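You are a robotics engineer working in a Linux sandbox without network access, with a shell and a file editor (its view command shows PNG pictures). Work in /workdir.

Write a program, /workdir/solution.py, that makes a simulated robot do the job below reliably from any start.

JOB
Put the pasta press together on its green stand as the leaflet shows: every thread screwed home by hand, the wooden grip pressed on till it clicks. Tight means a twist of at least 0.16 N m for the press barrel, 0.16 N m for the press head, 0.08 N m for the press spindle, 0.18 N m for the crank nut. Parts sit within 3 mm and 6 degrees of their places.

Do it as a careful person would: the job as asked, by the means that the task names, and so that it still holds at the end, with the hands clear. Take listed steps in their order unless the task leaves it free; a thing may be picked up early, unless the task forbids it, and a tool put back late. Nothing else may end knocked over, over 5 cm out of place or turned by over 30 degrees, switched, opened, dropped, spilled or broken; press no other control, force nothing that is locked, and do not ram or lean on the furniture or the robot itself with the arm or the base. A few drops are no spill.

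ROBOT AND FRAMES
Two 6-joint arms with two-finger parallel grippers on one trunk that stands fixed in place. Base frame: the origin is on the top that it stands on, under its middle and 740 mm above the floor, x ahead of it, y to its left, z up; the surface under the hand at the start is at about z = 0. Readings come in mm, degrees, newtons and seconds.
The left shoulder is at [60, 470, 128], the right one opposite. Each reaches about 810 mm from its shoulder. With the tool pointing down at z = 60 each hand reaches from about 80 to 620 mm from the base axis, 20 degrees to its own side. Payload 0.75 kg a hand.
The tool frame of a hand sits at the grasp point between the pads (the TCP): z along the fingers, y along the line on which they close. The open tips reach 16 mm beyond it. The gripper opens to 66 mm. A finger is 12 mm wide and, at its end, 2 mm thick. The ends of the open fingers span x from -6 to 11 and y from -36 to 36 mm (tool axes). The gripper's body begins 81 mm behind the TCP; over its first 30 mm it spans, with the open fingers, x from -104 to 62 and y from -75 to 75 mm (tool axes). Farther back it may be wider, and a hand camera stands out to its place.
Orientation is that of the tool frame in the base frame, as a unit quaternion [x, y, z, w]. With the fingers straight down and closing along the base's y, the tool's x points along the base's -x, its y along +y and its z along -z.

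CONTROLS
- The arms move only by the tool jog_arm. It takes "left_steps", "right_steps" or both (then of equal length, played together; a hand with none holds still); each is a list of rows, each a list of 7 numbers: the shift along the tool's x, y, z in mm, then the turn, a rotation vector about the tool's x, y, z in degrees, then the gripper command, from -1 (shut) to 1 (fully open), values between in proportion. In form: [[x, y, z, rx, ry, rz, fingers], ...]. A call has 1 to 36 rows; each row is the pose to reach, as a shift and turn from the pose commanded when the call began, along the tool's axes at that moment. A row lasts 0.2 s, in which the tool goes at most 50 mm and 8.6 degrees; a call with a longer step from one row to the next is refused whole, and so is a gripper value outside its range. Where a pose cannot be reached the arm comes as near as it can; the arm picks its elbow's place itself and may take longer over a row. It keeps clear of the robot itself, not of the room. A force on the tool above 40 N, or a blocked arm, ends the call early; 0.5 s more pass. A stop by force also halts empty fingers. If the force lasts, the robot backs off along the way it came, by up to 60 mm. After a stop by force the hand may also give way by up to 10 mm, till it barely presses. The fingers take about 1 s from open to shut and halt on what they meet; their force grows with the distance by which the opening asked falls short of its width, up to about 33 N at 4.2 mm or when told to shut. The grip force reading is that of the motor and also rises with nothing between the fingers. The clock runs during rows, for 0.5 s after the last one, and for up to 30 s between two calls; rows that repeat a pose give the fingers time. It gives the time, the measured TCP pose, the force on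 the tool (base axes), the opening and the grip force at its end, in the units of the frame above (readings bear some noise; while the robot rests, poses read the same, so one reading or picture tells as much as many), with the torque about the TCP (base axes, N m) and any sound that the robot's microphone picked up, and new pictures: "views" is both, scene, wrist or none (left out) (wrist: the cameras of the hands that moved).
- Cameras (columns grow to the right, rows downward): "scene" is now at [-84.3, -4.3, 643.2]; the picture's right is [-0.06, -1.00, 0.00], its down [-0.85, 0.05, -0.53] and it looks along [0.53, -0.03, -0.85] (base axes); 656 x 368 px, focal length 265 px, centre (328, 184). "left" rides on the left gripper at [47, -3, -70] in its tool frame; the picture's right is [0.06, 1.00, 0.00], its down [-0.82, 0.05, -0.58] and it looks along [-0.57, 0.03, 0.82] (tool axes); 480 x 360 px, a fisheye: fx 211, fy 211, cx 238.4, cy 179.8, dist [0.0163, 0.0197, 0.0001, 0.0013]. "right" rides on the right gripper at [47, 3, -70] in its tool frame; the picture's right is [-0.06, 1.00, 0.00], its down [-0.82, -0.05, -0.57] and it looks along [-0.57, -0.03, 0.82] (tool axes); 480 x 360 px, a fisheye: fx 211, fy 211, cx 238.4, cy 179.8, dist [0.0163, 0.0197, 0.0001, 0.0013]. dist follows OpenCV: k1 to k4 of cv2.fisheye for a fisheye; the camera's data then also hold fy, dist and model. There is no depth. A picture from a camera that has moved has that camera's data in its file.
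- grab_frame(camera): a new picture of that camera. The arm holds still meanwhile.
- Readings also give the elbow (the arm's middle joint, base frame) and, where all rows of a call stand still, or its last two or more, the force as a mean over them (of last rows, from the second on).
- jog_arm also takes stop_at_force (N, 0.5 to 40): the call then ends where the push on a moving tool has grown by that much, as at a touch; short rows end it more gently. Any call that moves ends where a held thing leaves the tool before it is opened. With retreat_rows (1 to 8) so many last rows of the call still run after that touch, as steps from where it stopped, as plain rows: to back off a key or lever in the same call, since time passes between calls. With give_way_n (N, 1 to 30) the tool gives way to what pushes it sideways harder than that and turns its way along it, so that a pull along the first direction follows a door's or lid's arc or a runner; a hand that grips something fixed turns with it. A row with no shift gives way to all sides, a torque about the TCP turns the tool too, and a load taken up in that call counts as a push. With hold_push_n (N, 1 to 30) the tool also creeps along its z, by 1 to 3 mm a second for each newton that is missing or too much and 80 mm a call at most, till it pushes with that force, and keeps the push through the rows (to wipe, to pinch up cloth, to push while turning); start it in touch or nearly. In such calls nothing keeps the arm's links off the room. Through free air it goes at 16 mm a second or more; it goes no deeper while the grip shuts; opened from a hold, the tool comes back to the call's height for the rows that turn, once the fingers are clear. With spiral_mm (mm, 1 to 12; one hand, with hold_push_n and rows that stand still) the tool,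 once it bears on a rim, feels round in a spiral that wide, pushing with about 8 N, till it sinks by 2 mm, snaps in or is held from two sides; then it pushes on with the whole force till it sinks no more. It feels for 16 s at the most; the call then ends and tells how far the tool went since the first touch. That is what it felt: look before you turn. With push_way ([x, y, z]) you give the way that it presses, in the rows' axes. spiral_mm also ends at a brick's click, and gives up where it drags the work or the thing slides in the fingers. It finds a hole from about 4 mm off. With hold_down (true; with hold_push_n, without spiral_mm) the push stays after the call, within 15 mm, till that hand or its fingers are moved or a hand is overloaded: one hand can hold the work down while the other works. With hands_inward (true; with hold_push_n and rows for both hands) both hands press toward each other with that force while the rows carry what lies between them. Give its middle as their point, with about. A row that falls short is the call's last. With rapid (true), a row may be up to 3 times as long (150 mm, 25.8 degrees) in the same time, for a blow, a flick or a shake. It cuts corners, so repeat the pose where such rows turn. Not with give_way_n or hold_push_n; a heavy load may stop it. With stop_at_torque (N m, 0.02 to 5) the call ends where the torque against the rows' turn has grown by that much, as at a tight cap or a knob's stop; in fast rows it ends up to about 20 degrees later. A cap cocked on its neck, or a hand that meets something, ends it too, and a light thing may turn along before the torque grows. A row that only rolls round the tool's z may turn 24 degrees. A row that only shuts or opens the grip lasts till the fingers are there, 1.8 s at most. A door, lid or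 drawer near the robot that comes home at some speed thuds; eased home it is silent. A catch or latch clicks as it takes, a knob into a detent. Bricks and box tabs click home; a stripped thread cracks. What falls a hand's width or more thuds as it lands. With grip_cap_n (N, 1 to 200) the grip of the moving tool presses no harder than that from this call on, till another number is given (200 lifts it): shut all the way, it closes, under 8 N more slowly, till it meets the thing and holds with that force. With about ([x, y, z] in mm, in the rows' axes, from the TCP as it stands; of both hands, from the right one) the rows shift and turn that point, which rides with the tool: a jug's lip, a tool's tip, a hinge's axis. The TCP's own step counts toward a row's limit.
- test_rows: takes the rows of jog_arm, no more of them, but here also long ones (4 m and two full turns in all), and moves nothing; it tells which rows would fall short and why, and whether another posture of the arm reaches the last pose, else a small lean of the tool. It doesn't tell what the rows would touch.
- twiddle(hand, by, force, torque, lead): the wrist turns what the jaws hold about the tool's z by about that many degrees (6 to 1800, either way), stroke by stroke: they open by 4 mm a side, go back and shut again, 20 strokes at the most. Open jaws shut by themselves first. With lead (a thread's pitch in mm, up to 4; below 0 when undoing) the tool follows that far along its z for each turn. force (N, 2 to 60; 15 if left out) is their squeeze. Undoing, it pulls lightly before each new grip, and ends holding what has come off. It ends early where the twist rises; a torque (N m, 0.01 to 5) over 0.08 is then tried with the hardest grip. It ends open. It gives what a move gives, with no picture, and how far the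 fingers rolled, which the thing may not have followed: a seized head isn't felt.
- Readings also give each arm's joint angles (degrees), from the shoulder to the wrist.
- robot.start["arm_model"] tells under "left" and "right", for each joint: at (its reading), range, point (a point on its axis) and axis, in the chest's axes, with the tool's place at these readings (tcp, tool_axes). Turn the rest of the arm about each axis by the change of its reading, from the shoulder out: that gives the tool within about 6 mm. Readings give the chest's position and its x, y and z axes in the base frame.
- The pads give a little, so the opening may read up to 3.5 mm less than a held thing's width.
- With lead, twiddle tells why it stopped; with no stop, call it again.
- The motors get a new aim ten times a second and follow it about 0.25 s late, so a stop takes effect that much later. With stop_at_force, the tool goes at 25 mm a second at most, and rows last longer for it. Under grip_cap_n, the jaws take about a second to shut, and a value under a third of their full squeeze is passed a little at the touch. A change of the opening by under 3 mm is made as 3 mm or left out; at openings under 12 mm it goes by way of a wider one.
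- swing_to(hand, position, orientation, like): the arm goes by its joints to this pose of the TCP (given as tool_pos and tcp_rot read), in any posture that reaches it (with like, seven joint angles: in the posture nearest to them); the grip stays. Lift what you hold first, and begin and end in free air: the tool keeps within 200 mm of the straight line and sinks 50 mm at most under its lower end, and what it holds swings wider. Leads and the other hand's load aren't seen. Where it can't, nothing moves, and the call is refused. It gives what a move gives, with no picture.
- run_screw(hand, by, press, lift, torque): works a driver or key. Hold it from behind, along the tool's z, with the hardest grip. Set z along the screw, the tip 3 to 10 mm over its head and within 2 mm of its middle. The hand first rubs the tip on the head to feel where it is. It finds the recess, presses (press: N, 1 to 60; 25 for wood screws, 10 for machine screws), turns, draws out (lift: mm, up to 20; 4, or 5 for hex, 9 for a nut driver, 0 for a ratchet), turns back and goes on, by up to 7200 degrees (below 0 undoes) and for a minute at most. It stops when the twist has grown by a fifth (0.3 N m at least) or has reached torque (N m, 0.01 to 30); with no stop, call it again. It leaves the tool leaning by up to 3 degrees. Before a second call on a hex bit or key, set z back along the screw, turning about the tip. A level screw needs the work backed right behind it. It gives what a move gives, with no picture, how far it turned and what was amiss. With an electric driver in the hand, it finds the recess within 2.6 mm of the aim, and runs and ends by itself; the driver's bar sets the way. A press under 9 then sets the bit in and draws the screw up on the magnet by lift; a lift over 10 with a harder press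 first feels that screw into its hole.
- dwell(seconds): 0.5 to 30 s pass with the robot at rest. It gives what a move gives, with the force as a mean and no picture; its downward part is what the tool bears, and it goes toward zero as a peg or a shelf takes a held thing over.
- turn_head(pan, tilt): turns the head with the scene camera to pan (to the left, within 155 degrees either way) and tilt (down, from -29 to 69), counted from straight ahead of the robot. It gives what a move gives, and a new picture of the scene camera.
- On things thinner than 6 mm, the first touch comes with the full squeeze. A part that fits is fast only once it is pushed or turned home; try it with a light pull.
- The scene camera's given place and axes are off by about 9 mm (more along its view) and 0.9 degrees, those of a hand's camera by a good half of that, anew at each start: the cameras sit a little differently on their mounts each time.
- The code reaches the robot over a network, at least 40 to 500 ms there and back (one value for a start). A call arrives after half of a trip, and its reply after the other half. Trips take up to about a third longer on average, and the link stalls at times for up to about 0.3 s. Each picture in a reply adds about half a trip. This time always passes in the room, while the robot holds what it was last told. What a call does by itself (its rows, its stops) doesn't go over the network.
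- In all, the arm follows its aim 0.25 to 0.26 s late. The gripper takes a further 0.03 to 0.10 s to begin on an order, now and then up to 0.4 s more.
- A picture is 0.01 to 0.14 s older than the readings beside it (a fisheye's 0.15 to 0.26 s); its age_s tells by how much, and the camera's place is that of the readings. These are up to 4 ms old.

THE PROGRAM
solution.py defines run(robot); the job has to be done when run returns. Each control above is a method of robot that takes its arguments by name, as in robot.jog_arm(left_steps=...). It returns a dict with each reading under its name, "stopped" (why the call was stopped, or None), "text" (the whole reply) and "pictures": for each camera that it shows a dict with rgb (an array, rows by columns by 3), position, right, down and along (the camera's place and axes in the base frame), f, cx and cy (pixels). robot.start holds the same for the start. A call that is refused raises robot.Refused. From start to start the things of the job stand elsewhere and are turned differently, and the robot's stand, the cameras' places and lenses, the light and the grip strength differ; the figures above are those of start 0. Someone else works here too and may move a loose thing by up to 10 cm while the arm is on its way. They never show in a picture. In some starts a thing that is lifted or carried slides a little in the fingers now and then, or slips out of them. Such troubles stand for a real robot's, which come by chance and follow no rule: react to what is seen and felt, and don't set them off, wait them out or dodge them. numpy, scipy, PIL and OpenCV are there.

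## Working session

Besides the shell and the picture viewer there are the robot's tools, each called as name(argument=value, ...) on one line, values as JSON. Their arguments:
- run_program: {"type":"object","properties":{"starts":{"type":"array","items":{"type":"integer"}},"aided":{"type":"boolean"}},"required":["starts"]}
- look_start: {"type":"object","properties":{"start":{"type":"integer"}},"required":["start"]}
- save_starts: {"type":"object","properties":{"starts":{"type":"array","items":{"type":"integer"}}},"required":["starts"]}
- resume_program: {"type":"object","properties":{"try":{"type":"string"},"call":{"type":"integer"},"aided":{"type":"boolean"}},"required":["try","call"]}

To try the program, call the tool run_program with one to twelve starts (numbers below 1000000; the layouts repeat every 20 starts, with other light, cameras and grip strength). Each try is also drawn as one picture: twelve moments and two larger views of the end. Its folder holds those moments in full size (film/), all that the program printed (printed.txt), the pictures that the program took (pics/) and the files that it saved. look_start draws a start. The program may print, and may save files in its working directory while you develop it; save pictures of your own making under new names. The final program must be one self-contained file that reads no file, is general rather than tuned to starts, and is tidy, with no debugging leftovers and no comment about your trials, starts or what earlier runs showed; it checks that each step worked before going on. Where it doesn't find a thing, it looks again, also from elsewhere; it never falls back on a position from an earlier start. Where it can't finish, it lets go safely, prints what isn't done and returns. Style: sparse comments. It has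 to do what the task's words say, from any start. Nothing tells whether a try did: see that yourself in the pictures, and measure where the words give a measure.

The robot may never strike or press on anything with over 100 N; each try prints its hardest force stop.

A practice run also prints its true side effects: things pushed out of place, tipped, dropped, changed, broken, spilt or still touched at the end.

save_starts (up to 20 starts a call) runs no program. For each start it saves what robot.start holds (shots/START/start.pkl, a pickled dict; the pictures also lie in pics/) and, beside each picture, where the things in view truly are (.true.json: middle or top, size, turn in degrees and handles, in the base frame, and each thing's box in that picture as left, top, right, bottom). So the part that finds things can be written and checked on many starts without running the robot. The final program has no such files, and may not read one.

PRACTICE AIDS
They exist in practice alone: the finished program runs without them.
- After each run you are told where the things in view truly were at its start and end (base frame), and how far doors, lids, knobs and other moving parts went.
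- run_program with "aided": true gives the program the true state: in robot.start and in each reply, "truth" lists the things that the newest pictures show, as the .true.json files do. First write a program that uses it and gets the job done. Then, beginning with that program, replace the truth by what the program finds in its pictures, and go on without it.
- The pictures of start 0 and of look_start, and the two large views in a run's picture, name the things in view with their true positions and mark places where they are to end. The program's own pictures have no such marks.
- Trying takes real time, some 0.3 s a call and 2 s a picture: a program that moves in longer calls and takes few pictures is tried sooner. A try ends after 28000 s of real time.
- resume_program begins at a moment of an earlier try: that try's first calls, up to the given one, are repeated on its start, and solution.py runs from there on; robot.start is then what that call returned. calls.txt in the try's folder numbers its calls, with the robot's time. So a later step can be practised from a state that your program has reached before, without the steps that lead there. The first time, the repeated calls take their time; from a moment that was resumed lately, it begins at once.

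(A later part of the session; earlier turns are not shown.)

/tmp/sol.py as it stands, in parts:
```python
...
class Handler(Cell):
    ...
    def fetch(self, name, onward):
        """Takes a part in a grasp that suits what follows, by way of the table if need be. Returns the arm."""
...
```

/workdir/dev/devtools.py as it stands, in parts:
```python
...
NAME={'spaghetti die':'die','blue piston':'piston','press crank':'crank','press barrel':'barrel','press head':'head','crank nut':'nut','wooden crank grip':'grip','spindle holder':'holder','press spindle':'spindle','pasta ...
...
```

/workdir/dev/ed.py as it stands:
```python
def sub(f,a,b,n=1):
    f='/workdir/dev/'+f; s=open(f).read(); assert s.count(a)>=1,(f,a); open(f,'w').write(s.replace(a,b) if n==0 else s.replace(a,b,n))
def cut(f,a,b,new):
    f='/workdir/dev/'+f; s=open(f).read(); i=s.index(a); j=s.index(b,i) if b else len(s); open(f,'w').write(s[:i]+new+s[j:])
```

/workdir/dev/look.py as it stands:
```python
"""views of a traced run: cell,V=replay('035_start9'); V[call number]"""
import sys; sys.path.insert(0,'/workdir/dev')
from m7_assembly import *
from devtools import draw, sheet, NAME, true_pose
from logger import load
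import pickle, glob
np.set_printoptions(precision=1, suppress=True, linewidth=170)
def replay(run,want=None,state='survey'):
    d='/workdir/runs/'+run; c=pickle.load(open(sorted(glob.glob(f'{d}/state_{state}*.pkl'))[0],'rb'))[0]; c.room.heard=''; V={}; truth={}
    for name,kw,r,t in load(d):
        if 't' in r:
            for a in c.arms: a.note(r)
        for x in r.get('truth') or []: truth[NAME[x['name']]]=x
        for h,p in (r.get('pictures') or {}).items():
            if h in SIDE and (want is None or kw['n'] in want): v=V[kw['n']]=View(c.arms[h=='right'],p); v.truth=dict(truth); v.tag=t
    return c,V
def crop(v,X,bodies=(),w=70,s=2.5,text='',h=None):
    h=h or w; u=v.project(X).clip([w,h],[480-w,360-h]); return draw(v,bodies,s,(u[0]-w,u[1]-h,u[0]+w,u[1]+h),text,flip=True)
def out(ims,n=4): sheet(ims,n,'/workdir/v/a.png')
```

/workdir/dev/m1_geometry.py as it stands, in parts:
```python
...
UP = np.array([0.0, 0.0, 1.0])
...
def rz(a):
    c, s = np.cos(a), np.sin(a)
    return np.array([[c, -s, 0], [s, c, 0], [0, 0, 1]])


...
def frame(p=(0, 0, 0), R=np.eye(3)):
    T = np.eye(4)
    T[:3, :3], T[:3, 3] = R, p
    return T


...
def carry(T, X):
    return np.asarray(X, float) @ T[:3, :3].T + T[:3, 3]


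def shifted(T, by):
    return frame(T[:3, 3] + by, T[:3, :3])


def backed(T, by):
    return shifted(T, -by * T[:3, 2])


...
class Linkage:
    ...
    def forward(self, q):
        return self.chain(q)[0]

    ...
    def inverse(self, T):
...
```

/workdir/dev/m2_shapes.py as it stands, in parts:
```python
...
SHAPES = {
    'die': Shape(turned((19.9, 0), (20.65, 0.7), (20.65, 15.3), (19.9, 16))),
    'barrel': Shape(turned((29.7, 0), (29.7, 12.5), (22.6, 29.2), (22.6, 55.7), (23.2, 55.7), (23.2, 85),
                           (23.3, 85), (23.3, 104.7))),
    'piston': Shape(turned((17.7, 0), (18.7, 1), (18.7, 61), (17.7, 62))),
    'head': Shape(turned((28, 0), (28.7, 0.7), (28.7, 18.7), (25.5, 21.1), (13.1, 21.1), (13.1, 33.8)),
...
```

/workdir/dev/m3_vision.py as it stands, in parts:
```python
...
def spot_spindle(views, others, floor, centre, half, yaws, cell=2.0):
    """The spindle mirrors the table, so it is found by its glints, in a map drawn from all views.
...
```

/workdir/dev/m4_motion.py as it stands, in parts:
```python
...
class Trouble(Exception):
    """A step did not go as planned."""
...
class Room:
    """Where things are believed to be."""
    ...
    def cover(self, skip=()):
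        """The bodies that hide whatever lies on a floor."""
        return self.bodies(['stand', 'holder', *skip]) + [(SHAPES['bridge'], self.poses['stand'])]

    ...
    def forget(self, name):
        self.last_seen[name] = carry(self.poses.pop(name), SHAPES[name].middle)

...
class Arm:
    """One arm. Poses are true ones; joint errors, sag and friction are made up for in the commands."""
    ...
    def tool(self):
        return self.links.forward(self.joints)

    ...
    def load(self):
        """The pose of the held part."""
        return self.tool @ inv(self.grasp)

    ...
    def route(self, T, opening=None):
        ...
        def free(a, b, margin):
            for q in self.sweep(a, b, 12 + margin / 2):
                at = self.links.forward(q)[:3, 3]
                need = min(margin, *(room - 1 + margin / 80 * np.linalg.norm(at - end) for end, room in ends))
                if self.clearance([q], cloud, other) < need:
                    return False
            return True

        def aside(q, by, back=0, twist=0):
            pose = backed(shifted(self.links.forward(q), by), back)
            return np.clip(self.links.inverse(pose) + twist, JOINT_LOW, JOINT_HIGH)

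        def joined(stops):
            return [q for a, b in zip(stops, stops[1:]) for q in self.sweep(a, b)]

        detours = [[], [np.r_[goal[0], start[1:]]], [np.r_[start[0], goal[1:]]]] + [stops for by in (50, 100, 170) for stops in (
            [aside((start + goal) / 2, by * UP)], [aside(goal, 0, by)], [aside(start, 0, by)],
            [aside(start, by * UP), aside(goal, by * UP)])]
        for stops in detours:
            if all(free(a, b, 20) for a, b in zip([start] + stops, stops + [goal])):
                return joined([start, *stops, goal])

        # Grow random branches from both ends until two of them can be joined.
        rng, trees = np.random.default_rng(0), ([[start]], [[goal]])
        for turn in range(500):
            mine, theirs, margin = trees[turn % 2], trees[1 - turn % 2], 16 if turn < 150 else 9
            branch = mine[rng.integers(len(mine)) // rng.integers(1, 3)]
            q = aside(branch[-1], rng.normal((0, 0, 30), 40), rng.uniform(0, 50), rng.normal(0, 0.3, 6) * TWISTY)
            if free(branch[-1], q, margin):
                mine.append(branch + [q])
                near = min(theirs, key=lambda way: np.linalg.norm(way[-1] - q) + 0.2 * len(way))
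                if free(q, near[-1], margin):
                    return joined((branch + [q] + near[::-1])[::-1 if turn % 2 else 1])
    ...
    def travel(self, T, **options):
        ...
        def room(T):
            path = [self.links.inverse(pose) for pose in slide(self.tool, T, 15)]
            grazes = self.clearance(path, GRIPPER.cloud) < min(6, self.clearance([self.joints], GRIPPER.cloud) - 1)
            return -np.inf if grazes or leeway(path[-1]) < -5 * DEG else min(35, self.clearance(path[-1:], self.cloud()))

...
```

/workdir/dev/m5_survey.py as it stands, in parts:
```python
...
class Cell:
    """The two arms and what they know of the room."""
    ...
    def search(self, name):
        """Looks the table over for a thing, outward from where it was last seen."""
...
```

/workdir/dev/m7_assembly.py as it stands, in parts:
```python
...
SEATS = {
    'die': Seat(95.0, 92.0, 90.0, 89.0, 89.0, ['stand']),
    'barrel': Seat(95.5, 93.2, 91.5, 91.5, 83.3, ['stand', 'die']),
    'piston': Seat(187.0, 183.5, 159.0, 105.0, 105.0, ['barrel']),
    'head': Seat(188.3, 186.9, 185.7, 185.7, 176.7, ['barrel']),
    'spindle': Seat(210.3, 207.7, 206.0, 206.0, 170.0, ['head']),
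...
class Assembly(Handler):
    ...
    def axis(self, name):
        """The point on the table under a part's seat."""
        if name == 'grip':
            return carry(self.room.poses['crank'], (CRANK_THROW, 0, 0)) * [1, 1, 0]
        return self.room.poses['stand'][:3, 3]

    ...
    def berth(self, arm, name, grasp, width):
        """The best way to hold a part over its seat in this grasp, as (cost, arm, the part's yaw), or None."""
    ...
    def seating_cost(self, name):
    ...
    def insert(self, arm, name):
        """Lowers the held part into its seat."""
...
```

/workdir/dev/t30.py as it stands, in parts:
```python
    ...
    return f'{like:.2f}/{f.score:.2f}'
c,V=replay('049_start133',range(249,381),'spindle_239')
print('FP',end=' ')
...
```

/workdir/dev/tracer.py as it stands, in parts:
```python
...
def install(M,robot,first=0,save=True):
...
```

```bash
cd /workdir && cat > dev/t32.py <<'E'
"""height profile of every carry in traced runs"""
import sys,glob,re; sys.path.insert(0,'/workdir/dev')
from look import *
tot={}
for run in sorted(sum((glob.glob(f'/workdir/runs/{a}*') for a in sys.argv[1:]),[])):
    L=[l.split() for l in open(run+'/trace.txt')]; spans=[]; cur=None
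    for w in L:
        if w[2]=='picked': cur=(w[3],w[4],int(w[0]))
        if cur and (w[2] in('put','inserted')): spans.append((*cur,int(w[0]),w[2])); cur=None
    calls={kw['n']:(name,kw,r) for name,kw,r,t in load(run)}; out=[]
    for part,h,a,b,kind in spans:
        Z=[];P=[]
        for n in range(a+1,b+1):
            name,kw,r=calls[n]; r0=next(calls[m][2] for m in range(n-1,0,-1) if 't' in calls[m][2] and h+'_tool_pos' in calls[m][2])
            if h+'_steps' in kw:
                R=Rotation.from_quat(r0[h+'_tcp_rot']).as_matrix(); P+=[np.array(r0[h+'_tool_pos'])+R@row[:3] for row in np.array(kw[h+'_steps'])]
                if len(kw[h+'_steps'])<36 : break
        P=np.array(P); d=np.linalg.norm(np.diff(P,axis=0),axis=1).sum()
        if kind=='put': out.append(f'{part} z{P[:,2].max():.0f} d{d:.0f}')
        tot.setdefault((kind,part),[]).append((P[:,2].max(),P[:,2].max()-P[-1,2],d,len(P)))
    print(run[-3:],' | '.join(out))
for k,v in sorted(tot.items()): print(k,len(v),'mean',np.mean(v,0).round(),'max',np.max(v,0).round())
E
cd dev && python3 t32.py 043 045 049
```

```text
106 barrel z249 d581 | crank z59 d26
107 spindle z178 d472 | barrel z123 d265 | crank z276 d753 | grip z176 d406
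108 barrel z75 d229 | grip z314 d866
110 crank z71 d149
111 barrel z80 d59
112 spindle z157 d279 | crank z68 d134
109 barrel z183 d671 | barrel z67 d8
113 spindle z284 d768
114 barrel z80 d181 | spindle z57 d21
115 barrel z189 d571 | spindle z275 d658 | crank z69 d139
116 barrel z67 d43
117 
118 crank z176 d304 | grip z336 d998
119 spindle z173 d445 | barrel z122 d335 | crank z141 d430 | grip z125 d258
122 barrel z132 d333 | crank z64 d70
123 barrel z181 d481
124 crank z64 d209
125 barrel z66 d26
126 barrel z278 d824 | crank z57 d26
127 barrel z236 d491 | spindle z367 d853 | crank z277 d750 | grip z77 d229
128 barrel z74 d229 | grip z316 d987
129 barrel z185 d674
130 crank z70 d151
131 barrel z80 d57
132 spindle z74 d197 | crank z68 d135
133 
('inserted', 'barrel') 26 mean [246.  83. 401.  32.] max [434. 257. 781.  44.]
('inserted', 'crank') 25 mean [337.  63. 446.  26.] max [412. 133. 687.  49.]
('inserted', 'die') 26 mean [145.  11. 273.  18.] max [162.  30. 470.  28.]
('inserted', 'grip') 25 mean [376.  41. 540.  31.] max [544. 214. 890.  52.]
('inserted', 'head') 25 mean [248.  26. 359.  21.] max [301.  69. 678.  31.]
('inserted', 'nut') 25 mean [328.  34. 455.  27.] max [448. 154. 676.  43.]
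('inserted', 'piston') 26 mean [278.  20. 324.  19.] max [337.  74. 442.  24.]
('inserted', 'spindle') 25 mean [329.  43. 443.  30.] max [458. 168. 665.  45.]
('put', 'barrel') 18 mean [137.  71. 337.  27.] max [278. 204. 824.  56.]
('put', 'crank') 13 mean [112.  54. 252.  21.] max [277. 210. 753.  47.]
('put', 'grip') 6 mean [224. 163. 624.  41.] max [336. 270. 998.  66.]
('put', 'spindle') 8 mean [196. 134. 462.  32.] max [367. 299. 853.  69.]
```

```bash
cd /workdir && cat > dev/t33.py <<'E'
import sys,glob,re,numpy as np
R={}
for run in sorted(glob.glob('/workdir/runs/0*/trace.txt')):
    cur=None
    for l in open(run):
        w=l.split()
        if len(w)>2 and w[2]=='DROP': cur=(w[3],np.array(re.search(r'\[(.*?)\]',l).group(1).split(),float))
        elif cur and 'true [' in l and cur[0] in l:
            t=np.array(re.search(r'true \[(.*?)\]',l).group(1).split(','),float)
            R.setdefault(cur[0],[]).append(f"{cur[1][2]:.0f}:{np.linalg.norm((t-cur[1])[:2]):.0f}{'LOST' if t[2]<-50 else ''}"); cur=None
for k,v in R.items(): print(k,*sorted(v,key=lambda s:float(s.split(':')[0])))
E
python3 dev/t33.py; grep -l "slipped out" runs/0[34]*/trace.txt | while read f; do grep -H "slipped out" $f | cut -c1-110; done
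```

```text
nut 132:86 195:69 238:115 267:342
head 127:32 131:58 164:174 199:209 201:107 212:323 253:236
crank 183:40 184:67
piston 155:67 191:56 239:102
die 73:10 136:70 151:17
grip 129:46 316:270 327:306
spindle 122:83
barrel 65:225 107:119 148:32
runs/035_start9/trace.txt:138 336s TROUBLE in play : the piston slipped out of the fingers
runs/036_start9/trace.txt:359 833s TROUBLE in play : the crank slipped out of the fingers
runs/038_start101/trace.txt:56 152s TROUBLE in play : the barrel slipped out of the fingers
runs/038_start102/trace.txt:68 176s TROUBLE in play : the barrel slipped out of the fingers
runs/038_start103/trace.txt:423 932s TROUBLE in play : the nut slipped out of the fingers
runs/038_start103/trace.txt:434 961s TROUBLE in play : the nut slipped out of the fingers
runs/045_start113/trace.txt:31 99s TROUBLE in play : the die slipped out of the fingers
runs/045_start114/trace.txt:265 577s TROUBLE in play : the head slipped out of the fingers
runs/045_start117/trace.txt:356 802s TROUBLE in play : the crank slipped out of the fingers
runs/045_start118/trace.txt:406 1020s TROUBLE in play : the crank slipped out of the fingers
runs/049_start128/trace.txt:70 181s TROUBLE in play : the barrel slipped out of the fingers
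runs/049_start133/trace.txt:246 580s TROUBLE in play : the spindle slipped out of the fingers
```

```bash
cd /workdir && cat dev/m1_geometry.py | sed -n 60,141p && cat > dev/dry.py <<'E'
"""dev only: plans fetch + carry offline from saved states, with a perfect arm"""
import sys,glob,re,time,pickle; sys.path.insert(0,'/workdir/dev')
from m7_assembly import *
np.set_printoptions(precision=1, suppress=True, linewidth=170)
LOG=[]
def play(a,path,opening=None,hold=0,look=False,**o):
    a.opening=a.opening if opening is None else opening
    if len(path): a.aim=path[-1]
    a.read_joints=a.aim-a.errors[:6]; a.stopped=None; a.gap=a.opening if not a.held else a.width
Arm.play=play; Arm.settle=lambda a,T,*x,**k:play(a,[a.links.inverse(T)]); Arm.anchor=lambda a:None
oldroute=Arm.route
def route(a,T,opening=None):
    t=time.process_time(); p=oldroute(a,T,opening)
    if a.held and p is not None:
        z=np.array([a.links.forward(q)[2,3] for q in p]); LOG.append((a.held,'seat' if SEAT[0] else 'put',z.max(),z.mean(),len(z),time.process_time()-t))
    return p
Arm.route=route; SEAT=[0]
def pick(c,arm,name,grasp):
    T=c.room.poses[name]@grasp.pose; c.use(arm); c.room.forget(name)
    arm.held,arm.grasp,arm.width=name,grasp.pose,grasp.width; arm.opening=0; arm.parked=False
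    play(arm,[arm.links.inverse(backed(shifted(T,12*UP),45))])
Handler.pick=pick; Handler.in_hand=lambda c,a:None; Handler.glance=lambda *a:None
def search(c,name): raise Trouble('search')
Cell.search=search
def states(runs):
    for run in sorted(sum((glob.glob(f'/workdir/runs/{a}*') for a in runs),[])):
        seen=set()
        for f in sorted(glob.glob(run+'/state_*_*.pkl'),key=lambda f:int(re.findall(r'\d+',f)[-1])):
            m=re.search(r'state_([a-z]+)_(\d+).pkl',f)
            if m and m[1] not in seen: seen.add(m[1]); yield run,m[1],pickle.load(open(f,'rb'))[0]
if __name__=='__main__':
    costs=[]
    for run,name,c in states(sys.argv[1:]):
        if name not in c.room.poses: continue
        s=c.room.poses['stand'][:3,3]; c.room.low=s+(-1000,-695,0); c.room.high=s+(380,695,2000); c.room.fixtures=Room().fixtures
        try:
            SEAT[0]=0; arm=c.fetch(name,c.seating_cost(name)); b=c.berth(arm,name,arm.grasp,arm.width); SEAT[0]=1; costs.append(b[0])
            arm.travel(frame(c.axis(name)+(SEATS[name].rim+24)*UP,rz(b[2]))@arm.grasp)
        except Trouble as e: print(run[-3:],name,e)
    print('berth cost',np.mean(costs).round(3),np.max(costs).round(2))
    for k in sorted({l[1::-1] for l in LOG}):
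        v=np.array([l[2:] for l in LOG if l[1::-1]==k]); print(k,len(v),'peak,mean z,rows,cpu',v.mean(0),'max',v.max(0))
E
cd dev && time python3 dry.py 049 045_start11[3-9]
```

```text
    return frame(T[:3, 3] + by, T[:3, :3])


def backed(T, by):
    return shifted(T, -by * T[:3, 2])


def nudged(T, twist):
    """T shifted and turned about its own origin, in the outer frame's axes."""
    return frame(T[:3, 3] + twist[:3], rotation(twist[3:]) @ T[:3, :3])


def between(A, B):
    """The twist that nudges A into B."""
    return np.r_[B[:3, 3] - A[:3, 3], Rotation.from_matrix(B[:3, :3] @ A[:3, :3].T).as_rotvec()]


def spun(T, centre, angle):
    """T turned about the vertical through centre."""
    return frame(centre + rz(angle) @ (T[:3, 3] - centre), rz(angle) @ T[:3, :3])


def yaw_of(T):
    return np.arctan2(T[1, 0] - T[0, 1], T[0, 0] + T[1, 1])


def tilt_of(T):
    return np.arccos(np.clip(T[2, 2], -1, 1))


def pointing(azimuth, lean):
    """Fingers down, their tips leaning toward the azimuth."""
    return rz(azimuth) @ ry(np.pi - lean)


SIDE = {'left': 1.0, 'right': -1.0}
UPPER_ARM, FOREARM, HAND, BEND = 305.94, 300.0, 199.75, 11.31 * DEG
JOINT_LOW = np.array([-170, -95, 28, -165, 18, -168]) * DEG
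JOINT_HIGH = np.array([170, 65, 160, 165, 121, 168]) * DEG


def shoulder(hand):
    return np.array([60.0, 470.0 * SIDE[hand], 128.0])


class Linkage:
    """An arm's kinematics, in its usual elbow-up posture."""

    def __init__(self, hand, shift=0.0):
        self.mirror, self.base = -SIDE[hand], shoulder(hand) + shift

    def chain(self, q):
        """The tool's pose, a point on each joint's axis, and the axes."""
        m, base = self.mirror, self.base
        turret = rz(m * q[0])
        elbow = base + turret @ ry(q[1] + BEND)[:, 2] * UPPER_ARM
        fore = turret @ ry(q[1] + q[2]) @ rz(m * q[3])
        wrist = elbow + fore[:, 2] * FOREARM
        R = fore @ ry(q[4]) @ rz(m * q[5])
        axes = np.array([m * UP, turret[:, 1], turret[:, 1], m * fore[:, 2], fore[:, 1], m * R[:, 2]])
        return frame(wrist + R[:, 2] * HAND, R), np.array([base, base, elbow, elbow, wrist, wrist]), axes

    def forward(self, q):
        return self.chain(q)[0]

    def heel(self, q):
        """The upper arm's corner behind the elbow."""
        return self.base + rz(self.mirror * q[0]) @ ry(q[1])[:, 2] * UPPER_ARM * np.cos(BEND)

    def inverse(self, T):
        m, d = self.mirror, T[:3, 3] - T[:3, 2] * HAND - self.base
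        c = np.clip((d @ d - UPPER_ARM ** 2 - FOREARM ** 2) / (2 * UPPER_ARM * FOREARM), -1, 1)
        bend, azimuth = np.arccos(c), np.arctan2(d[1], d[0])
        rise = np.arctan2(np.hypot(d[0], d[1]), d[2]) - np.arctan2(FOREARM * np.sin(bend), UPPER_ARM + FOREARM * c)
        M = (rz(azimuth) @ ry(rise + bend)).T @ T[:3, :3]
        return np.array([m * azimuth, rise - BEND, bend + BEND, m * np.arctan2(M[1, 2], M[0, 2]),
                         np.arccos(np.clip(M[2, 2], -1, 1)), m * np.arctan2(M[2, 1], -M[2, 0])])


def leeway(q):
    """How far the joints are from the ends of their useful range."""
    return np.minimum(q - JOINT_LOW, JOINT_HIGH - q).min()
berth cost 0.144 0.74
('put', 'barrel') 11 peak,mean z,rows,cpu [141.5 118.2  24.8   0.1] max [264.5 176.   54.    0.2]
('put', 'crank') 9 peak,mean z,rows,cpu [118.9 100.6  18.9   0.1] max [274.  171.3  45.    0.5]
('put', 'grip') 4 peak,mean z,rows,cpu [203.5 149.1  38.5   0.5] max [338.6 223.4  64.    1.2]
('put', 'spindle') 6 peak,mean z,rows,cpu [227.1 166.2  41.    0.2] max [375.2 218.8  67.    0.4]
('seat', 'barrel') 19 peak,mean z,rows,cpu [240.4 169.6  30.8   0.1] max [277.3 193.9  36.    0.1]
('seat', 'crank') 18 peak,mean z,rows,cpu [337.6 240.4  24.9   0.1] max [398.4 267.9  33.    0.2]
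('seat', 'die') 19 peak,mean z,rows,cpu [146.  130.3  17.3   0. ] max [169.6 143.9  26.    0.1]
('seat', 'grip') 18 peak,mean z,rows,cpu [342.1 247.9  29.    0.1] max [396.9 269.2  43.    0.6]
('seat', 'head') 19 peak,mean z,rows,cpu [241.  196.9  20.    0. ] max [283.5 210.   29.    0.1]
('seat', 'nut') 18 peak,mean z,rows,cpu [313.  231.6  25.4   0.1] max [382.8 256.3  41.    0.5]
('seat', 'piston') 19 peak,mean z,rows,cpu [270.9 228.6  17.7   0. ] max [313.1 236.1  22.    0.1]
('seat', 'spindle') 19 peak,mean z,rows,cpu [322.3 216.5  28.1   0.1] max [392.3 265.5  38.    0.2]
real	0m56.275s
user	0m55.164s
sys	0m0.554s
```

```bash
cd /workdir && python3 - <<'E'
import sys; sys.path.insert(0,'dev')
from ed import *
f='m4_motion.py'
cut(f,'''        detours = [[], [np.r_[goal[0]''','''        for turn in range(500):''','''        def exposure(stops):
            """Grows with the length of a way, and with the height from which a load could fall."""
            return sum(30 + max(110, self.links.forward(q)[2, 3]) for q in joined([start, *stops, goal]))

        rng, detours = np.random.default_rng(0), [[], [np.r_[goal[0], start[1:]]], [np.r_[start[0], goal[1:]]]]
        for by in (50, 100, 170):
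            detours += [[aside((start + goal) / 2, by * UP)], [aside(goal, 0, by)], [aside(start, 0, by)],
                        [aside(start, by * UP), aside(goal, by * UP)]]
        if self.held and not free(start, goal, 20):
            for shares in [(0.5,), (0.3, 0.7)] * 100:
                by = rng.normal((0, 0, 30), (80, 80, 40))
                detours.append([aside(start + (goal - start) * t, rng.normal(by, 20)) for t in shares])
            detours.sort(key=exposure)
        for stops in detours:
            if all(free(a, b, 20) for a, b in zip([start] + stops, stops + [goal])):
                return joined([start, *stops, goal])

        # Grow random branches from both ends until two of them can be joined.
        trees = [[start]], [[goal]]
''')
E
cd dev && time python3 dry.py 049 045_start11[3-9]
```

```text
berth cost 0.144 0.74
('put', 'barrel') 11 peak,mean z,rows,cpu [108.2  97.   21.3   0.5] max [203.1 148.5  46.    1.3]
('put', 'crank') 9 peak,mean z,rows,cpu [92.5 82.2 18.   0.5] max [163.1 109.3  39.    2.1]
('put', 'grip') 4 peak,mean z,rows,cpu [105.5  90.3  22.    0.8] max [118.8  97.9  31.    1.2]
('put', 'spindle') 6 peak,mean z,rows,cpu [138.  105.5  32.2   0.9] max [264.5 156.3  64.    1.6]
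('seat', 'barrel') 19 peak,mean z,rows,cpu [228.9 163.4  28.4   2.1] max [276.  193.4  34.    3.1]
('seat', 'crank') 18 peak,mean z,rows,cpu [316.2 235.7  22.4   2.4] max [361.8 253.   33.    3.4]
('seat', 'die') 19 peak,mean z,rows,cpu [143.9 125.4  13.9   0.5] max [158.4 134.   22.    1. ]
('seat', 'grip') 18 peak,mean z,rows,cpu [337.6 230.8  24.    1.9] max [364.7 260.   35.    2.9]
('seat', 'head') 19 peak,mean z,rows,cpu [236.9 191.3  15.9   1.1] max [251. 201.  25.   2.]
('seat', 'nut') 18 peak,mean z,rows,cpu [300.9 224.4  20.4   1.3] max [338.3 249.   55.    2.3]
('seat', 'piston') 19 peak,mean z,rows,cpu [271.2 224.7  14.9   1. ] max [287.3 235.   20.    1.5]
('seat', 'spindle') 19 peak,mean z,rows,cpu [294.8 195.1  25.2   1.8] max [320.4 223.9  32.    2.6]
real	4m41.286s
user	4m39.975s
sys	0m0.450s
```

```bash
cd /workdir && python3 - <<'E'
import sys; sys.path.insert(0,'dev')
from ed import *
f='m4_motion.py'
sub(f,'''            """Grows with the length of a way, and with the height from which a load could fall."""
            return sum(30 + max(110, self.links.forward(q)[2, 3]) for q in joined([start, *stops, goal]))
''','''            """Least for a short way just above the things on the table, from where a load would not fall far."""
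            return sum(140 + abs(self.links.forward(q)[2, 3] - 110) for q in joined([start, *stops, goal]))
''')
E
cat dev/logger.py; cat > dev/chaos.py <<'E'
"""dev only: whole job, with own releases in mid-carry to practise the recovery"""
import sys; sys.path.insert(0, '/workdir/dev')
import m7_assembly as M, tracer as T
import numpy as np
def go(robot,chance,most=4):
    L=T.install(M,robot); rng=np.random.default_rng(int(abs(robot.start['left_tool_pos'][0])*1000+abs(robot.start['right_tool_pos'][1])*10)); play=M.Arm.play; count={}
    def new(a,path,opening=None,hold=0,look=False,**o):
        if a.held and len(path)>7 and sys._getframe(1).f_code.co_name=='travel' and sum(count.values())<most and count.get(a.held,0)<2 and rng.random()<chance.get(a.held,chance['*']):
            k=rng.integers(1,min(len(path),32)-2); name=a.held; count[name]=count.get(name,0)+1; jog=L.jog_arm
            class R:
                def __getattr__(s,n): return getattr(L,n)
                def jog_arm(s,**kw):
                    for row in kw[a.hand+'_steps'][k:]: row[6]=float(min(1,2*(a.width+14)/M.OPEN-1))
                    return L.jog_arm(**kw)
            a.held=None; a.robot=R(); play(a,path[:k+2]); a.robot=L; a.held=name
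            L.say('DROP',name,a.tool[:3,3]); print(f'<{name} z{a.tool[2,3]:.0f}>',end=' ')
            return play(a,[],0,hold=1)
        return play(a,path,opening,hold,look,**o)
    M.Arm.play=new
    M.run(L)
E
cat > solution.py <<'E'
import sys; sys.path.insert(0, '/workdir/dev')
import chaos
def run(robot): chaos.go(robot,{'*':0.25,'spindle':0.6,'crank':0.4})
E
```

```text
import pickle, zlib
class Log:
    def __init__(self, robot, first=0):
        self._r = robot; self.start = robot.start; self.Refused = robot.Refused
        self._f = open('log.pkl', 'wb'); self.n = first; self.tag = ''; self.extra = None; self.truth = {}; self.last = robot.start
        self._put('start', {}, robot.start)
    def _put(self, name, kw, r):
        for t in r.get('truth') or []: self.truth[t['name']] = t
        pickle.dump((name, dict(kw, extra=self.extra, n=self.n), r, self.tag), self._f); self._f.flush()
    def __getattr__(self, name):
        if name.startswith('_'): raise AttributeError(name)
        def call(**kw):
            try:
                r = getattr(self._r, name)(**kw)
            except self._r.Refused as e:
                self._put(name, kw, {'refused': str(e)}); raise
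            self.n += 1
            if 't' in r: self.last = r
            self._put(name, kw, r)
            return r
        return call
def load(d):
    import glob
    if isinstance(d, int): d = sorted(glob.glob(f'/workdir/runs/{d:03d}_*'))[0]
    out = []
    with open(d + '/log.pkl', 'rb') as f:
        while True:
            try: out.append(pickle.load(f))
            except (EOFError, pickle.UnpicklingError): return out
```

run_program(starts=[140,141,142,143,144,145], aided=true)

```text
start 140: the program ran to its end; ended at 1597 s after 680 calls; force stops 0; side effects: none; picture: runs/050_start140/film.png
truly, at the start (base frame, mm): spaghetti die middle [434.0, 326.0, 8.0], turned 26.0 degrees; blue piston middle [279.0, 239.0, 31.0], turned -145.0 degrees; press crank middle [485.0, -53.0, 17.0], turned -72.0 degrees; press barrel middle [202.0, 147.0, 27.0], turned 4.0 degrees; press head middle [200.0, -122.0, 17.0], turned 103.0 degrees; press spindle middle [467.0, 89.0, 13.0], turned -24.0 degrees; crank nut middle [429.0, -314.0, 7.0], turned 126.0 degrees; wooden crank grip middle [187.0, -266.0, 12.0], turned 170.0 degrees; spindle holder middle [420.0, -170.0, 16.0], turned -90.0 degrees; pasta press leaflet middle [641.0, -103.0, 133.0], turned -88.0 degrees
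truly, at the end (base frame, mm): press crank middle [362.0, 14.0, 246.0], turned 71.0 degrees; press barrel middle [350.0, -20.0, 136.0], turned -104.0 degrees; press head middle [350.0, -20.0, 194.0], turned -168.0 degrees; press spindle middle [350.0, -20.0, 212.0], turned -108.0 degrees; crank nut middle [350.0, -20.0, 248.0], turned 58.0 degrees; wooden crank grip middle [375.0, 52.0, 267.0], turned -130.0 degrees; spindle holder middle [420.0, -170.0, 16.0], turned -90.0 degrees
<piston z243> [135 play: the piston slipped out of the fingers] [142 found piston t0] <piston z200> [156 play: the piston slipped out of the fingers] [164 found piston t90] [piston hung] [203 play: the head slipped out of the fingers] [210 found head t133] [218 play: the head slipped out of the fingers] [225 found head t179] <head z92> [235 play: the head slipped out of the fingers] [242 found head t167] <spindle z99> [341 play: the spindle slipped out of the fingers] [348 found spindle t90] [357 play: the spindle slipped out of the fingers] [364 found spindle t90] [crank hung] [nut hung] [grip hung] The pasta press is put together.

start 141: the program ran to its end; ended at 1359 s after 611 calls; force stops 0; side effects: none; picture: runs/050_start141/film.png
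truly, at the start (base frame, mm): spaghetti die middle [367.0, 308.0, 8.0], turned 45.0 degrees; blue piston middle [239.0, -33.0, 31.0], turned -123.0 degrees; press crank middle [97.0, -129.0, 17.0], turned -97.0 degrees; press barrel middle [486.0, 39.0, 27.0], turned -167.0 degrees; press head middle [226.0, 132.0, 17.0], turned 117.0 degrees; press spindle middle [219.0, -219.0, 13.0], turned 117.0 degrees; crank nut middle [520.0, -179.0, 7.0], turned -18.0 degrees; wooden crank grip middle [291.0, -210.0, 12.0], turned 73.0 degrees; spindle holder middle [420.0, -70.0, 16.0], turned -90.0 degrees; pasta press leaflet middle [664.0, -10.0, 133.0], turned -90.0 degrees
truly, at the end (base frame, mm): press crank middle [376.0, 54.0, 246.0], turned -46.0 degrees; press barrel middle [350.0, 80.0, 136.0], turned -14.0 degrees; press head middle [350.0, 80.0, 194.0], turned 157.0 degrees; press spindle middle [350.0, 80.0, 212.0], turned 45.0 degrees; crank nut middle [350.0, 80.0, 248.0], turned -63.0 degrees; wooden crank grip middle [403.0, 26.0, 267.0], turned -117.0 degrees
<die z128> [31 play: the die slipped out of the fingers] [38 found die t2] [piston hung] [188 refit: the head is not where it was] [crank hung] [nut hung] [grip hung] The pasta press is put together.

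start 142: the program ran to its end; ended at 1569 s after 663 calls; force stops 0; side effects: none; picture: runs/050_start142/film.png
truly, at the start (base frame, mm): spaghetti die middle [334.0, -194.0, 8.0], turned 149.0 degrees; blue piston middle [387.0, 290.0, 31.0], turned -100.0 degrees; press crank middle [139.0, -44.0, 17.0], turned 32.0 degrees; press barrel middle [413.0, 133.0, 27.0], turned -166.0 degrees; press head middle [133.0, 230.0, 17.0], turned 157.0 degrees; press spindle middle [293.0, 156.0, 13.0], turned 58.0 degrees; crank nut middle [537.0, -203.0, 7.0], turned 82.0 degrees; wooden crank grip middle [115.0, -127.0, 12.0], turned -92.0 degrees; spindle holder middle [420.0, -170.0, 16.0], turned -90.0 degrees; pasta press leaflet middle [612.0, 80.0, 133.0], turned -83.0 degrees
truly, at the end (base frame, mm): press crank middle [377.0, 5.0, 246.0], turned 42.0 degrees; press barrel middle [350.0, -20.0, 136.0], turned -112.0 degrees; press head middle [350.0, -20.0, 194.0], turned 74.0 degrees; press spindle middle [350.0, -20.0, 212.0], turned -138.0 degrees; crank nut middle [350.0, -20.0, 248.0], turned 93.0 degrees; wooden crank grip middle [406.0, 31.0, 267.0], turned -106.0 degrees; spindle holder middle [420.0, -170.0, 16.0], turned -90.0 degrees
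[piston hung] <head z102> [183 play: the head slipped out of the fingers] [190 found head t0] <spindle z150> [280 play: the spindle slipped out of the fingers] [287 found spindle t90] <spindle z255> [312 play: the spindle slipped out of the fingers] [320 found spindle t90] [grip hung] The pasta press is put together.

start 143: the program ran to its end; ended at 1571 s after 684 calls; force stops 0; side effects: none; picture: runs/050_start143/film.png
truly, at the start (base frame, mm): spaghetti die middle [101.0, 27.0, 8.0], turned 102.0 degrees; blue piston middle [245.0, 131.0, 31.0], turned 92.0 degrees; press crank middle [396.0, -296.0, 17.0], turned -37.0 degrees; press barrel middle [381.0, 187.0, 27.0], turned 4.0 degrees; press head middle [237.0, 215.0, 17.0], turned 19.0 degrees; press spindle middle [325.0, -161.0, 13.0], turned 158.0 degrees; crank nut middle [449.0, 55.0, 7.0], turned -21.0 degrees; wooden crank grip middle [225.0, 44.0, 12.0], turned 55.0 degrees; spindle holder middle [420.0, -120.0, 16.0], turned -90.0 degrees; pasta press leaflet middle [580.0, -43.0, 133.0], turned -90.0 degrees
truly, at the end (base frame, mm): press crank middle [355.0, 66.0, 246.0], turned 82.0 degrees; press barrel middle [350.0, 30.0, 136.0], turned -143.0 degrees; press head middle [350.0, 30.0, 194.0], turned -23.0 degrees; press spindle middle [350.0, 30.0, 212.0], turned 173.0 degrees; crank nut middle [350.0, 30.0, 248.0], turned 49.0 degrees; wooden crank grip middle [360.0, 105.0, 267.0], turned 143.0 degrees; spindle holder middle [420.0, -120.0, 16.0], turned -90.0 degrees
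<nut z176> [35 play: the nut slipped out of the fingers] [67 refit: the barrel is not where it was] [piston hung] <head z151> [202 play: the head slipped out of the fingers] [209 found head t1] <spindle z274> [308 play: the spindle slipped out of the fingers] [330 found spindle t90] <spindle z76> [339 play: the spindle slipped out of the fingers] [346 found spindle t90] [crank hung] [513 play: the nut slipped out of the fingers] [520 found nut t2] The pasta press is put together.

start 144: the program ran to its end; ended at 1669 s after 475 calls; force stops 0; side effects: none; picture: runs/050_start144/film.png
truly, at the start (base frame, mm): spaghetti die middle [281.0, -65.0, 8.0], turned 70.0 degrees; blue piston middle [148.0, 136.0, 31.0], turned -120.0 degrees; press crank middle [346.0, -197.0, 17.0], turned -12.0 degrees; press barrel middle [315.0, 345.0, 27.0], turned 86.0 degrees; press head middle [117.0, 55.0, 17.0], turned 171.0 degrees; press spindle middle [196.0, 215.0, 13.0], turned -17.0 degrees; crank nut middle [418.0, 196.0, 7.0], turned 63.0 degrees; wooden crank grip middle [376.0, -99.0, 12.0], turned 51.0 degrees; spindle holder middle [370.0, -20.0, 16.0], turned -90.0 degrees; pasta press leaflet middle [578.0, 143.0, 133.0], turned -89.0 degrees
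truly, at the end (base frame, mm): press crank middle [346.0, -197.0, 17.0], turned -12.0 degrees; press barrel middle [300.0, 130.0, 136.0], turned -105.0 degrees; press head middle [300.0, 130.0, 194.0], turned -133.0 degrees; press spindle middle [58.0, -4.0, 12.0], turned 151.0 degrees; crank nut middle [418.0, 196.0, 7.0], turned 63.0 degrees; wooden crank grip middle [376.0, -99.0, 12.0], turned 51.0 degrees; pasta press leaflet middle [578.0, 143.0, 133.0], turned -89.0 degrees
[24 refit: the die is not where it was] <piston z252> [133 play: the piston slipped out of the fingers] [140 found piston t74] <spindle z286> [277 play: the spindle slipped out of the fingers] [282 inspect: the spindle is not on the press] Stopped: the spindle is nowhere to be seen. Not done: spindle, crank, nut, grip.

start 145: the program ran to its end; ended at 1620 s after 720 calls; force stops 2, the hardest at 51 N; side effects: none; picture: runs/050_start145/film.png
truly, at the start (base frame, mm): spaghetti die middle [191.0, 168.0, 8.0], turned 167.0 degrees; blue piston middle [294.0, 189.0, 31.0], turned -146.0 degrees; press crank middle [151.0, -24.0, 17.0], turned -37.0 degrees; press barrel middle [436.0, 55.0, 27.0], turned -145.0 degrees; press head middle [273.0, 284.0, 17.0], turned 4.0 degrees; press spindle middle [16.0, -137.0, 13.0], turned 64.0 degrees; crank nut middle [302.0, -161.0, 7.0], turned 149.0 degrees; wooden crank grip middle [349.0, -255.0, 12.0], turned -164.0 degrees; spindle holder middle [370.0, -170.0, 16.0], turned -90.0 degrees; pasta press leaflet middle [614.0, -3.0, 133.0], turned -90.0 degrees
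truly, at the end (base frame, mm): press crank middle [300.0, 16.0, 246.0], turned 90.0 degrees; press barrel middle [300.0, -20.0, 136.0], turned -11.0 degrees; press head middle [300.0, -20.0, 194.0], turned 33.0 degrees; press spindle middle [300.0, -20.0, 212.0], turned 91.0 degrees; crank nut middle [300.0, -20.0, 248.0], turned 33.0 degrees; wooden crank grip middle [300.0, 56.0, 267.0], turned -113.0 degrees; spindle holder middle [392.0, -168.0, 16.0], turned -88.0 degrees
[die hung] [piston hung] [head hung] <spindle z159> [267 play: the spindle slipped out of the fingers] [282 found spindle t90] [291 play: the spindle slipped out of the fingers] [298 found spindle t90] <spindle z71> [307 play: the spindle slipped out of the fingers] [314 found spindle t90] <crank z332> [450 play: the crank slipped out of the fingers] [461 found crank t4] <crank z195> [470 play: the crank slipped out of the fingers] [481 found crank t9] [crank hung] [524 refit: the nut is not where it was] [532 play: the nut slipped out of the fingers] [539 found nut t88] [nut hung] [grip hung] The pasta press is put together.
```

```bash
cd /workdir && cat > dev/t34.py <<'E'
import sys; sys.path.insert(0,'/workdir/dev')
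from logger import load
from devtools import NAME
import numpy as np
run=sys.argv[1]; ns=[int(a) for a in sys.argv[2:]]; prev={}
for name,kw,r,t in load('/workdir/runs/'+run):
    T={NAME[x['name']]:x['centre'] for x in r.get('truth') or []}
    if kw['n'] in ns:
        h=[k for k in kw if k.endswith('_steps')]; h=h[0][:-6] if h else 'left'
        print(kw['n'],h,len(kw.get(h+'_steps',[])),'from',last.get(h+'_tool_pos'),'to',r.get(h+'_tool_pos'),'F',r.get(h+'_contact_force'),'gap',last.get(h+'_finger_gap'),r.get(h+'_finger_gap'),(r.get('stopped') or '')[:110],{k:(prev[k],v) for k,v in T.items() if k in prev and np.abs(np.subtract(v,prev[k])).max()>2})
    prev.update(T)
    if 't' in r: last=r
E
python3 dev/t34.py 050_start140 203 218 357;  python3 dev/t34.py 050_start143 513; python3 dev/t34.py 050_start145 291 532; grep -E "text|TROUBLE" runs/050_start145/trace.txt | grep -v heard | cut -c1-220; grep -E "^(20[0-3]|21[5-8]|35[3-7]) " runs/050_start140/trace.txt | grep -E "picked" | cut -c1-200
```

```text
203 left 16 from [200.6, -95.9, 57.2] to [270.9, -12.5, 208.2] F [0.5, 1.3, 0.3] gap 57.8 0.0 stopped in row 7 (left hand): the held thing left the tool; the commanded pose is now the measured one {'head': ([195.0, -102.0, 61.0], [247.0, 1.0, 21.0])}
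218 left 12 from [208.8, 14.3, 24.7] to [216.3, 14.6, 65.2] F [0.2, -0.4, -2.4] gap 55.9 0.0 stopped in row 9 (left hand): the held thing left the tool; the commanded pose is now the measured one {'head': ([206.0, 6.0, 21.0], [220.0, 9.0, 17.0])}
357 left 28 from [203.7, 81.6, 67.8] to [338.0, 31.5, 271.2] F [0.5, -0.5, 1.8] gap 23.9 0.0 stopped in row 23 (left hand): the held thing left the tool; the commanded pose is now the measured one {'spindle': ([206.0, 78.0, 59.0], [359.0, 254.0, 13.0])}
513 left 11 from [430.8, 160.9, 15.8] to [430.1, 167.7, 43.5] F [-2.1, 1.0, -0.2] gap 23.4 0.0 stopped in row 6 (left hand): the held thing left the tool; the commanded pose is now the measured one {}
291 right 12 from [67.9, -42.7, 30.1] to [83.2, -41.0, 85.1] F [-0.7, 2.2, -2.8] gap 12.6 0.0 stopped in row 12 (right hand): the held thing left the tool; the commanded pose is now the measured one {'spindle': ([46.0, -49.0, 12.0], [97.0, -43.0, 13.0])}
532 right 11 from [298.7, -165.3, 20.4] to [282.6, -171.3, 73.3] F [-0.1, -0.3, -0.4] gap 24.4 0.0 stopped in row 11 (right hand): the held thing left the tool; the commanded pose is now the measured one {'nut': ([299.0, -154.0, 7.0], [271.0, -171.0, 12.0])}
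267 594s TROUBLE in play : the spindle slipped out of the fingers
291 667s TROUBLE in play : the spindle slipped out of the fingers
307 709s TROUBLE in play : the spindle slipped out of the fingers
450 1039s TROUBLE in play : the crank slipped out of the fingers
470 1095s TROUBLE in play : the crank slipped out of the fingers
491 1151s   text stopped in row 1 (right hand): the force on the tool passed its limit at 45 N (the readings are from after the stop); the commanded pose is now the measured one
494 1154s   text stopped in row 1 (right hand): the force on the tool passed its limit at 51 N (the readings are from after the stop); the commanded pose is now the measured one
524 1206s TROUBLE in refit : the nut is not where it was
532 1218s TROUBLE in play : the nut slipped out of the fingers
202 472s picked head left lean 25 steep 25 open 66.0 gap 57.8 force 33.6 pad [ 0.  -0.4  9.6] lean now 25
356 866s picked spindle left lean 55 steep 35 open 42.2 gap 23.9 force 33.3 pad [ 0.7 -0.  51.9] lean now 55
```

```bash
cd /workdir && awk '$1>=470 && $1<=500' runs/050_start145/trace.txt | cut -c1-200; python3 dev/t34.py 050_start145 $(seq 482 496) | cut -c1-260; echo; awk '$1>=277' runs/050_start144/trace.txt | cut -c1-150 | head -40
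```

```text
470 1095s TROUBLE in play : the crank slipped out of the fingers
473 1101s MOUNT crank
477 1116s square 1.9 true [300.0, -20.0, 213.0] y95 t0
481 1133s   examine crank [ 263.6 -162.7    0. ] (array([ 262.5, -160. ,   12.3]), np.float64(8.9)) true [259.0, -154.0, 23.0] y107 t7
481 1133s found crank [ 272.2 -191.5    1.8] true [259.0, -154.0, 23.0] y107 t7
481 1133s pick crank right [ 272.2 -191.5    1.8] tilt 8.9 q [ 42.6   6.6 130.5  43.6  33.7 -99.2]
482 1141s   confirm crank 0.81 [ 0.2 -0.7 -1.2]
483 1143s   confirm crank 0.89 [-0.2  0.1 -0.2]
491 1151s   text stopped in row 1 (right hand): the force on the tool passed its limit at 45 N (the readings are from after the stop); the commanded pose is now the measured one
494 1154s   text stopped in row 1 (right hand): the force on the tool passed its limit at 51 N (the readings are from after the stop); the commanded pose is now the measured one
494 1154s   settle 7 [6.5 3.  2.2] 1.0 1.5
496 1157s   in hand crank 0.94 n211 s5.7 pad [22.6  0.1  4.7] lean 19 foot [ -36.2 -191.6   41.6] tilt 8.3 F [-0.1  0.5 -4.6] true [257.0, -179.0, 64.0] y105 t7
496 1157s picked crank right lean 20 steep 28 open 35.5 gap 17.4 force 26.1 pad [22.6  0.1  4.7] lean now 19
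497 1165s   in hand crank 0.96 n211 s0.5 pad [22.5  0.   4.8] lean 19 foot [  1.1  -1.8 267.1] tilt 0.2 F [-4.5 -6.5 -6.4] true [298.0, 15.0, 285.0] y93 t1
497 1165s   seat [ 1.  -1.3 -0.4]
482 right 20 from [213.1, -173.9, 117.8] to [275.0, -194.5, 87.8] F [1.5, -0.1, 2.0] gap 65.5 35.5  {}
483 right 7 from [275.0, -194.5, 87.8] to [272.7, -177.8, 53.7] F [1.3, 0.1, 1.9] gap 35.5 35.5  {}
484 right 1 from [272.7, -177.8, 53.7] to [272.0, -176.3, 53.4] F [0.7, -0.1, 2.0] gap 35.5 35.5  {}
485 right 1 from [272.0, -176.3, 53.4] to [272.6, -176.7, 49.0] F [-1.5, 0.1, 2.3] gap 35.5 35.5  {}
486 right 1 from [272.6, -176.7, 49.0] to [274.6, -178.5, 48.7] F [1.3, -0.3, 1.0] gap 35.5 35.5  {}
487 right 5 from [274.6, -178.5, 48.7] to [280.4, -167.1, 38.9] F [-1.4, -5.4, 13.2] gap 35.5 35.5  {'nut': ([296.0, -166.0, 7.0], [299.0, -159.0, 7.0])}
488 right 1 from [280.4, -167.1, 38.9] to [280.5, -166.8, 38.9] F [3.1, -2.1, 19.7] gap 35.5 35.9  {}
489 right 1 from [280.5, -166.8, 38.9] to [280.1, -166.9, 38.8] F [4.6, 0.6, 25.8] gap 35.9 36.6  {}
490 right 1 from [280.1, -166.9, 38.8] to [279.9, -166.9, 38.4] F [4.1, -2.2, 35.3] gap 36.6 36.6  {}
491 right 1 from [279.9, -166.9, 38.4] to [280.1, -166.7, 39.4] F [1.2, -0.5, 3.6] gap 36.6 35.9 stopped in row 1 (right hand): the force on the tool passed its limit at 45 N (the readings are from after the {}
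492 right 1 from [280.1, -166.7, 39.4] to [263.2, -170.4, 28.0] F [2.8, 3.2, 13.7] gap 35.9 34.8  {'nut': ([298.0, -158.0, 7.0], [297.0, -154.0, 7.0])}
493 right 1 from [263.2, -170.4, 28.0] to [264.9, -170.8, 28.1] F [-7.7, -11.2, 28.4] gap 34.8 37.4  {}
494 right 1 from [264.9, -170.8, 28.1] to [267.6, -171.7, 28.8] F [-1.5, -0.4, 0.3] gap 37.4 45.9 stopped in row 1 (right hand): the force on the tool passed its limit at 51 N (the readings are from after the {}
495 right 1 from [267.6, -171.7, 28.8] to [265.9, -171.2, 27.5] F [-7.5, -11.6, 31.6] gap 45.9 17.8  {'crank': ([257.0, -155.0, 23.0], [252.0, -156.0, 23.0])}
496 right 11 from [265.9, -171.2, 27.5] to [268.4, -192.6, 69.6] F [-1.6, 0.4, -4.6] gap 17.8 17.4  {'crank': ([252.0, -156.0, 23.0], [257.0, -179.0, 64.0])}

277 733s TROUBLE in play : the spindle slipped out of the fingers
280 740s MOUNT spindle
281 742s   sight spindle 0.44 n90 [ -0.4  -0.3 204.3] tilt 0.2 true [58.0, -4.0, 12.0] y151 t90
282 746s   sight spindle 0.35 n56 [  0.5   0.1 169.7] tilt 0.3 true [58.0, -4.0, 12.0] y151 t90
282 746s TROUBLE in inspect : the spindle is not on the press
285 758s   examine spindle [299.3 130.9 207.3] False true [58.0, -4.0, 12.0] y151 t90
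295 815s   examine spindle [ 71.1 -14.4   0. ] False true [58.0, -4.0, 12.0] y151 t90
310 889s   examine spindle [360.8 159.2   0. ] False true [58.0, -4.0, 12.0] y151 t90
325 960s   examine spindle [250.2  75.3  10.2] False true [58.0, -4.0, 12.0] y151 t90
337 1009s   examine spindle [246.9 129.8  10.2] False true [58.0, -4.0, 12.0] y151 t90
346 1052s   examine spindle [269.4 220.6   0. ] False true [58.0, -4.0, 12.0] y151 t90
354 1089s   examine spindle [363.2 110.    0. ] False true [58.0, -4.0, 12.0] y151 t90
373 1167s   examine spindle [ 564.3 -554.4    0. ] False true [58.0, -4.0, 12.0] y151 t90
376 1184s   examine spindle [ 432. -565.    0.] False true [58.0, -4.0, 12.0] y151 t90
388 1244s   examine spindle [252.2 103.3  10.2] False true [58.0, -4.0, 12.0] y151 t90
407 1332s   examine spindle [242.3 148.1  10.2] False true [58.0, -4.0, 12.0] y151 t90
411 1351s   examine spindle [326.8 217.3  10.2] False true [58.0, -4.0, 12.0] y151 t90
418 1388s   examine spindle [66.2 -4.8  0. ] False true [58.0, -4.0, 12.0] y151 t90
427 1439s   examine spindle [256.5  74.3  10.2] False true [58.0, -4.0, 12.0] y151 t90
437 1488s   examine spindle [513.7 -73.5   0. ] False true [58.0, -4.0, 12.0] y151 t90
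441 1501s   examine spindle [623.3 -70.7   0. ] False true [58.0, -4.0, 12.0] y151 t90
473 1662s   examine spindle [ 183.6 -558.2    0. ] False true [58.0, -4.0, 12.0] y151 t90
```

```bash
cd /workdir && grep -n "'mast'\|'foot'" -A2 dev/m2_shapes.py; cat > dev/t35.py <<'E'
from look import *
import m3_vision as M3
c,V=replay('050_start144',list(range(290,296))+list(range(414,419)),'spindle_2')
room=c.room; room.poses.pop('spindle',None)
old=M3.Fit
class F(old):
    def __init__(s,*a,**k): old.__init__(s,*a,**k); print('  fit',round(s.score,2),s.count,carry(a[2],(0,0,42)))
M3.Fit=F
ims=[]
for ns,p in (((293,294,295),(71,-14,0)),((416,417,418),(66,-5,0))):
    vs=[V[n] for n in ns if n in V]; like,pose=spot_spindle(vs,room.cover(),room.floor,p[:2],(25,25),ALL_ROUND,1.5); print(like,carry(pose,(0,0,42)))
    for n in ns:
        if n in V: ims.append(crop(V[n],np.array(p,float),[(SHAPES['mast'],frame())],80,2.2,str(n)))
out(ims,3)
E
cd dev && grep -n "^def draw" -A14 devtools.py | head -30; python3 t35.py
```

```text
185:    'mast': Shape([Cone(58, 0, 58, 50), Hull([(x + dx, y, z) for x, z in ((0, 0), (-70, 640))
186-                                              for dx in (-30, 30) for y in (-30, 30)])]),
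187-    'column': Shape(turned((31, 0), (31, 200), (16, 200), (16, 260))),
--
189:    'foot': Shape(turned((110, 0), (110, 25), (70, 25), (70, 60), (85, 90), (85, 220))),
190-}
191-SHAPES['bridge'] = Shape(SHAPES['stand'].solids[1:])
23:def draw(view,bodies,s=2,crop=None,text='',flip=False,gamma=1):
24-    rgb=view.rgb if gamma==1 else (255*(view.rgb/255)**gamma).astype(np.uint8)
25-    im=cv2.resize(rgb,None,fx=s,fy=s,interpolation=cv2.INTER_CUBIC)
26-    for k,b in enumerate(bodies):
27-        uv=view.contour(b.shape,b.pose,b.hiding[view])[2] if isinstance(b,Fit) else view.contour(b[0],b[1],b[2] if len(b)>2 else [(view.fingers,view.tool)])[2]
28-        for p in uv: cv2.circle(im,tuple(np.round(((p+.5)*s-.5)*16).astype(int)),12,COL[k%6],-1,cv2.LINE_AA,4)
29-    if crop: im=im[int(crop[1]*s):int(crop[3]*s),int(crop[0]*s):int(crop[2]*s)]
30-    return label(im[::-1,::-1] if flip else im,text)
31-NAME={'spaghetti die':'die','blue piston':'piston','press crank':'crank','press barrel':'barrel','press head':'head','crank nut':'nut','wooden crank grip':'grip','spindle holder':'holder','press spindle':'spindle','pasta press leaflet':'leaflet'}
32-MID=dict(die=(0,0,8),piston=(0,0,31),crank=(36.5,0,17),barrel=(0,0,52.5),head=(0,0,17),nut=(0,0,7),grip=(0,0,26),holder=(0,0,16),spindle=(0,0,42))
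33-def true_pose(t):
34-    k=NAME[t['name']]
35-    if k=='leaflet':
36-        R=rz(np.radians(t['yaw']+90)); return frame(np.array(t['centre'])*[1,1,0]-R@[88,0,0],R)
37-    R=rz(np.radians(t['yaw']))@ry(np.radians(t['tilt'] if k!='grip' else -t['tilt']))
  fit 0.49 190 [62.5 -6.  12.5]
0.6113603585216183 [62.5 -6.  12.5]
  fit 0.56 206 [63.5 -6.  12.5]
0.6613642330399638 [63.5 -6.  12.5]
```

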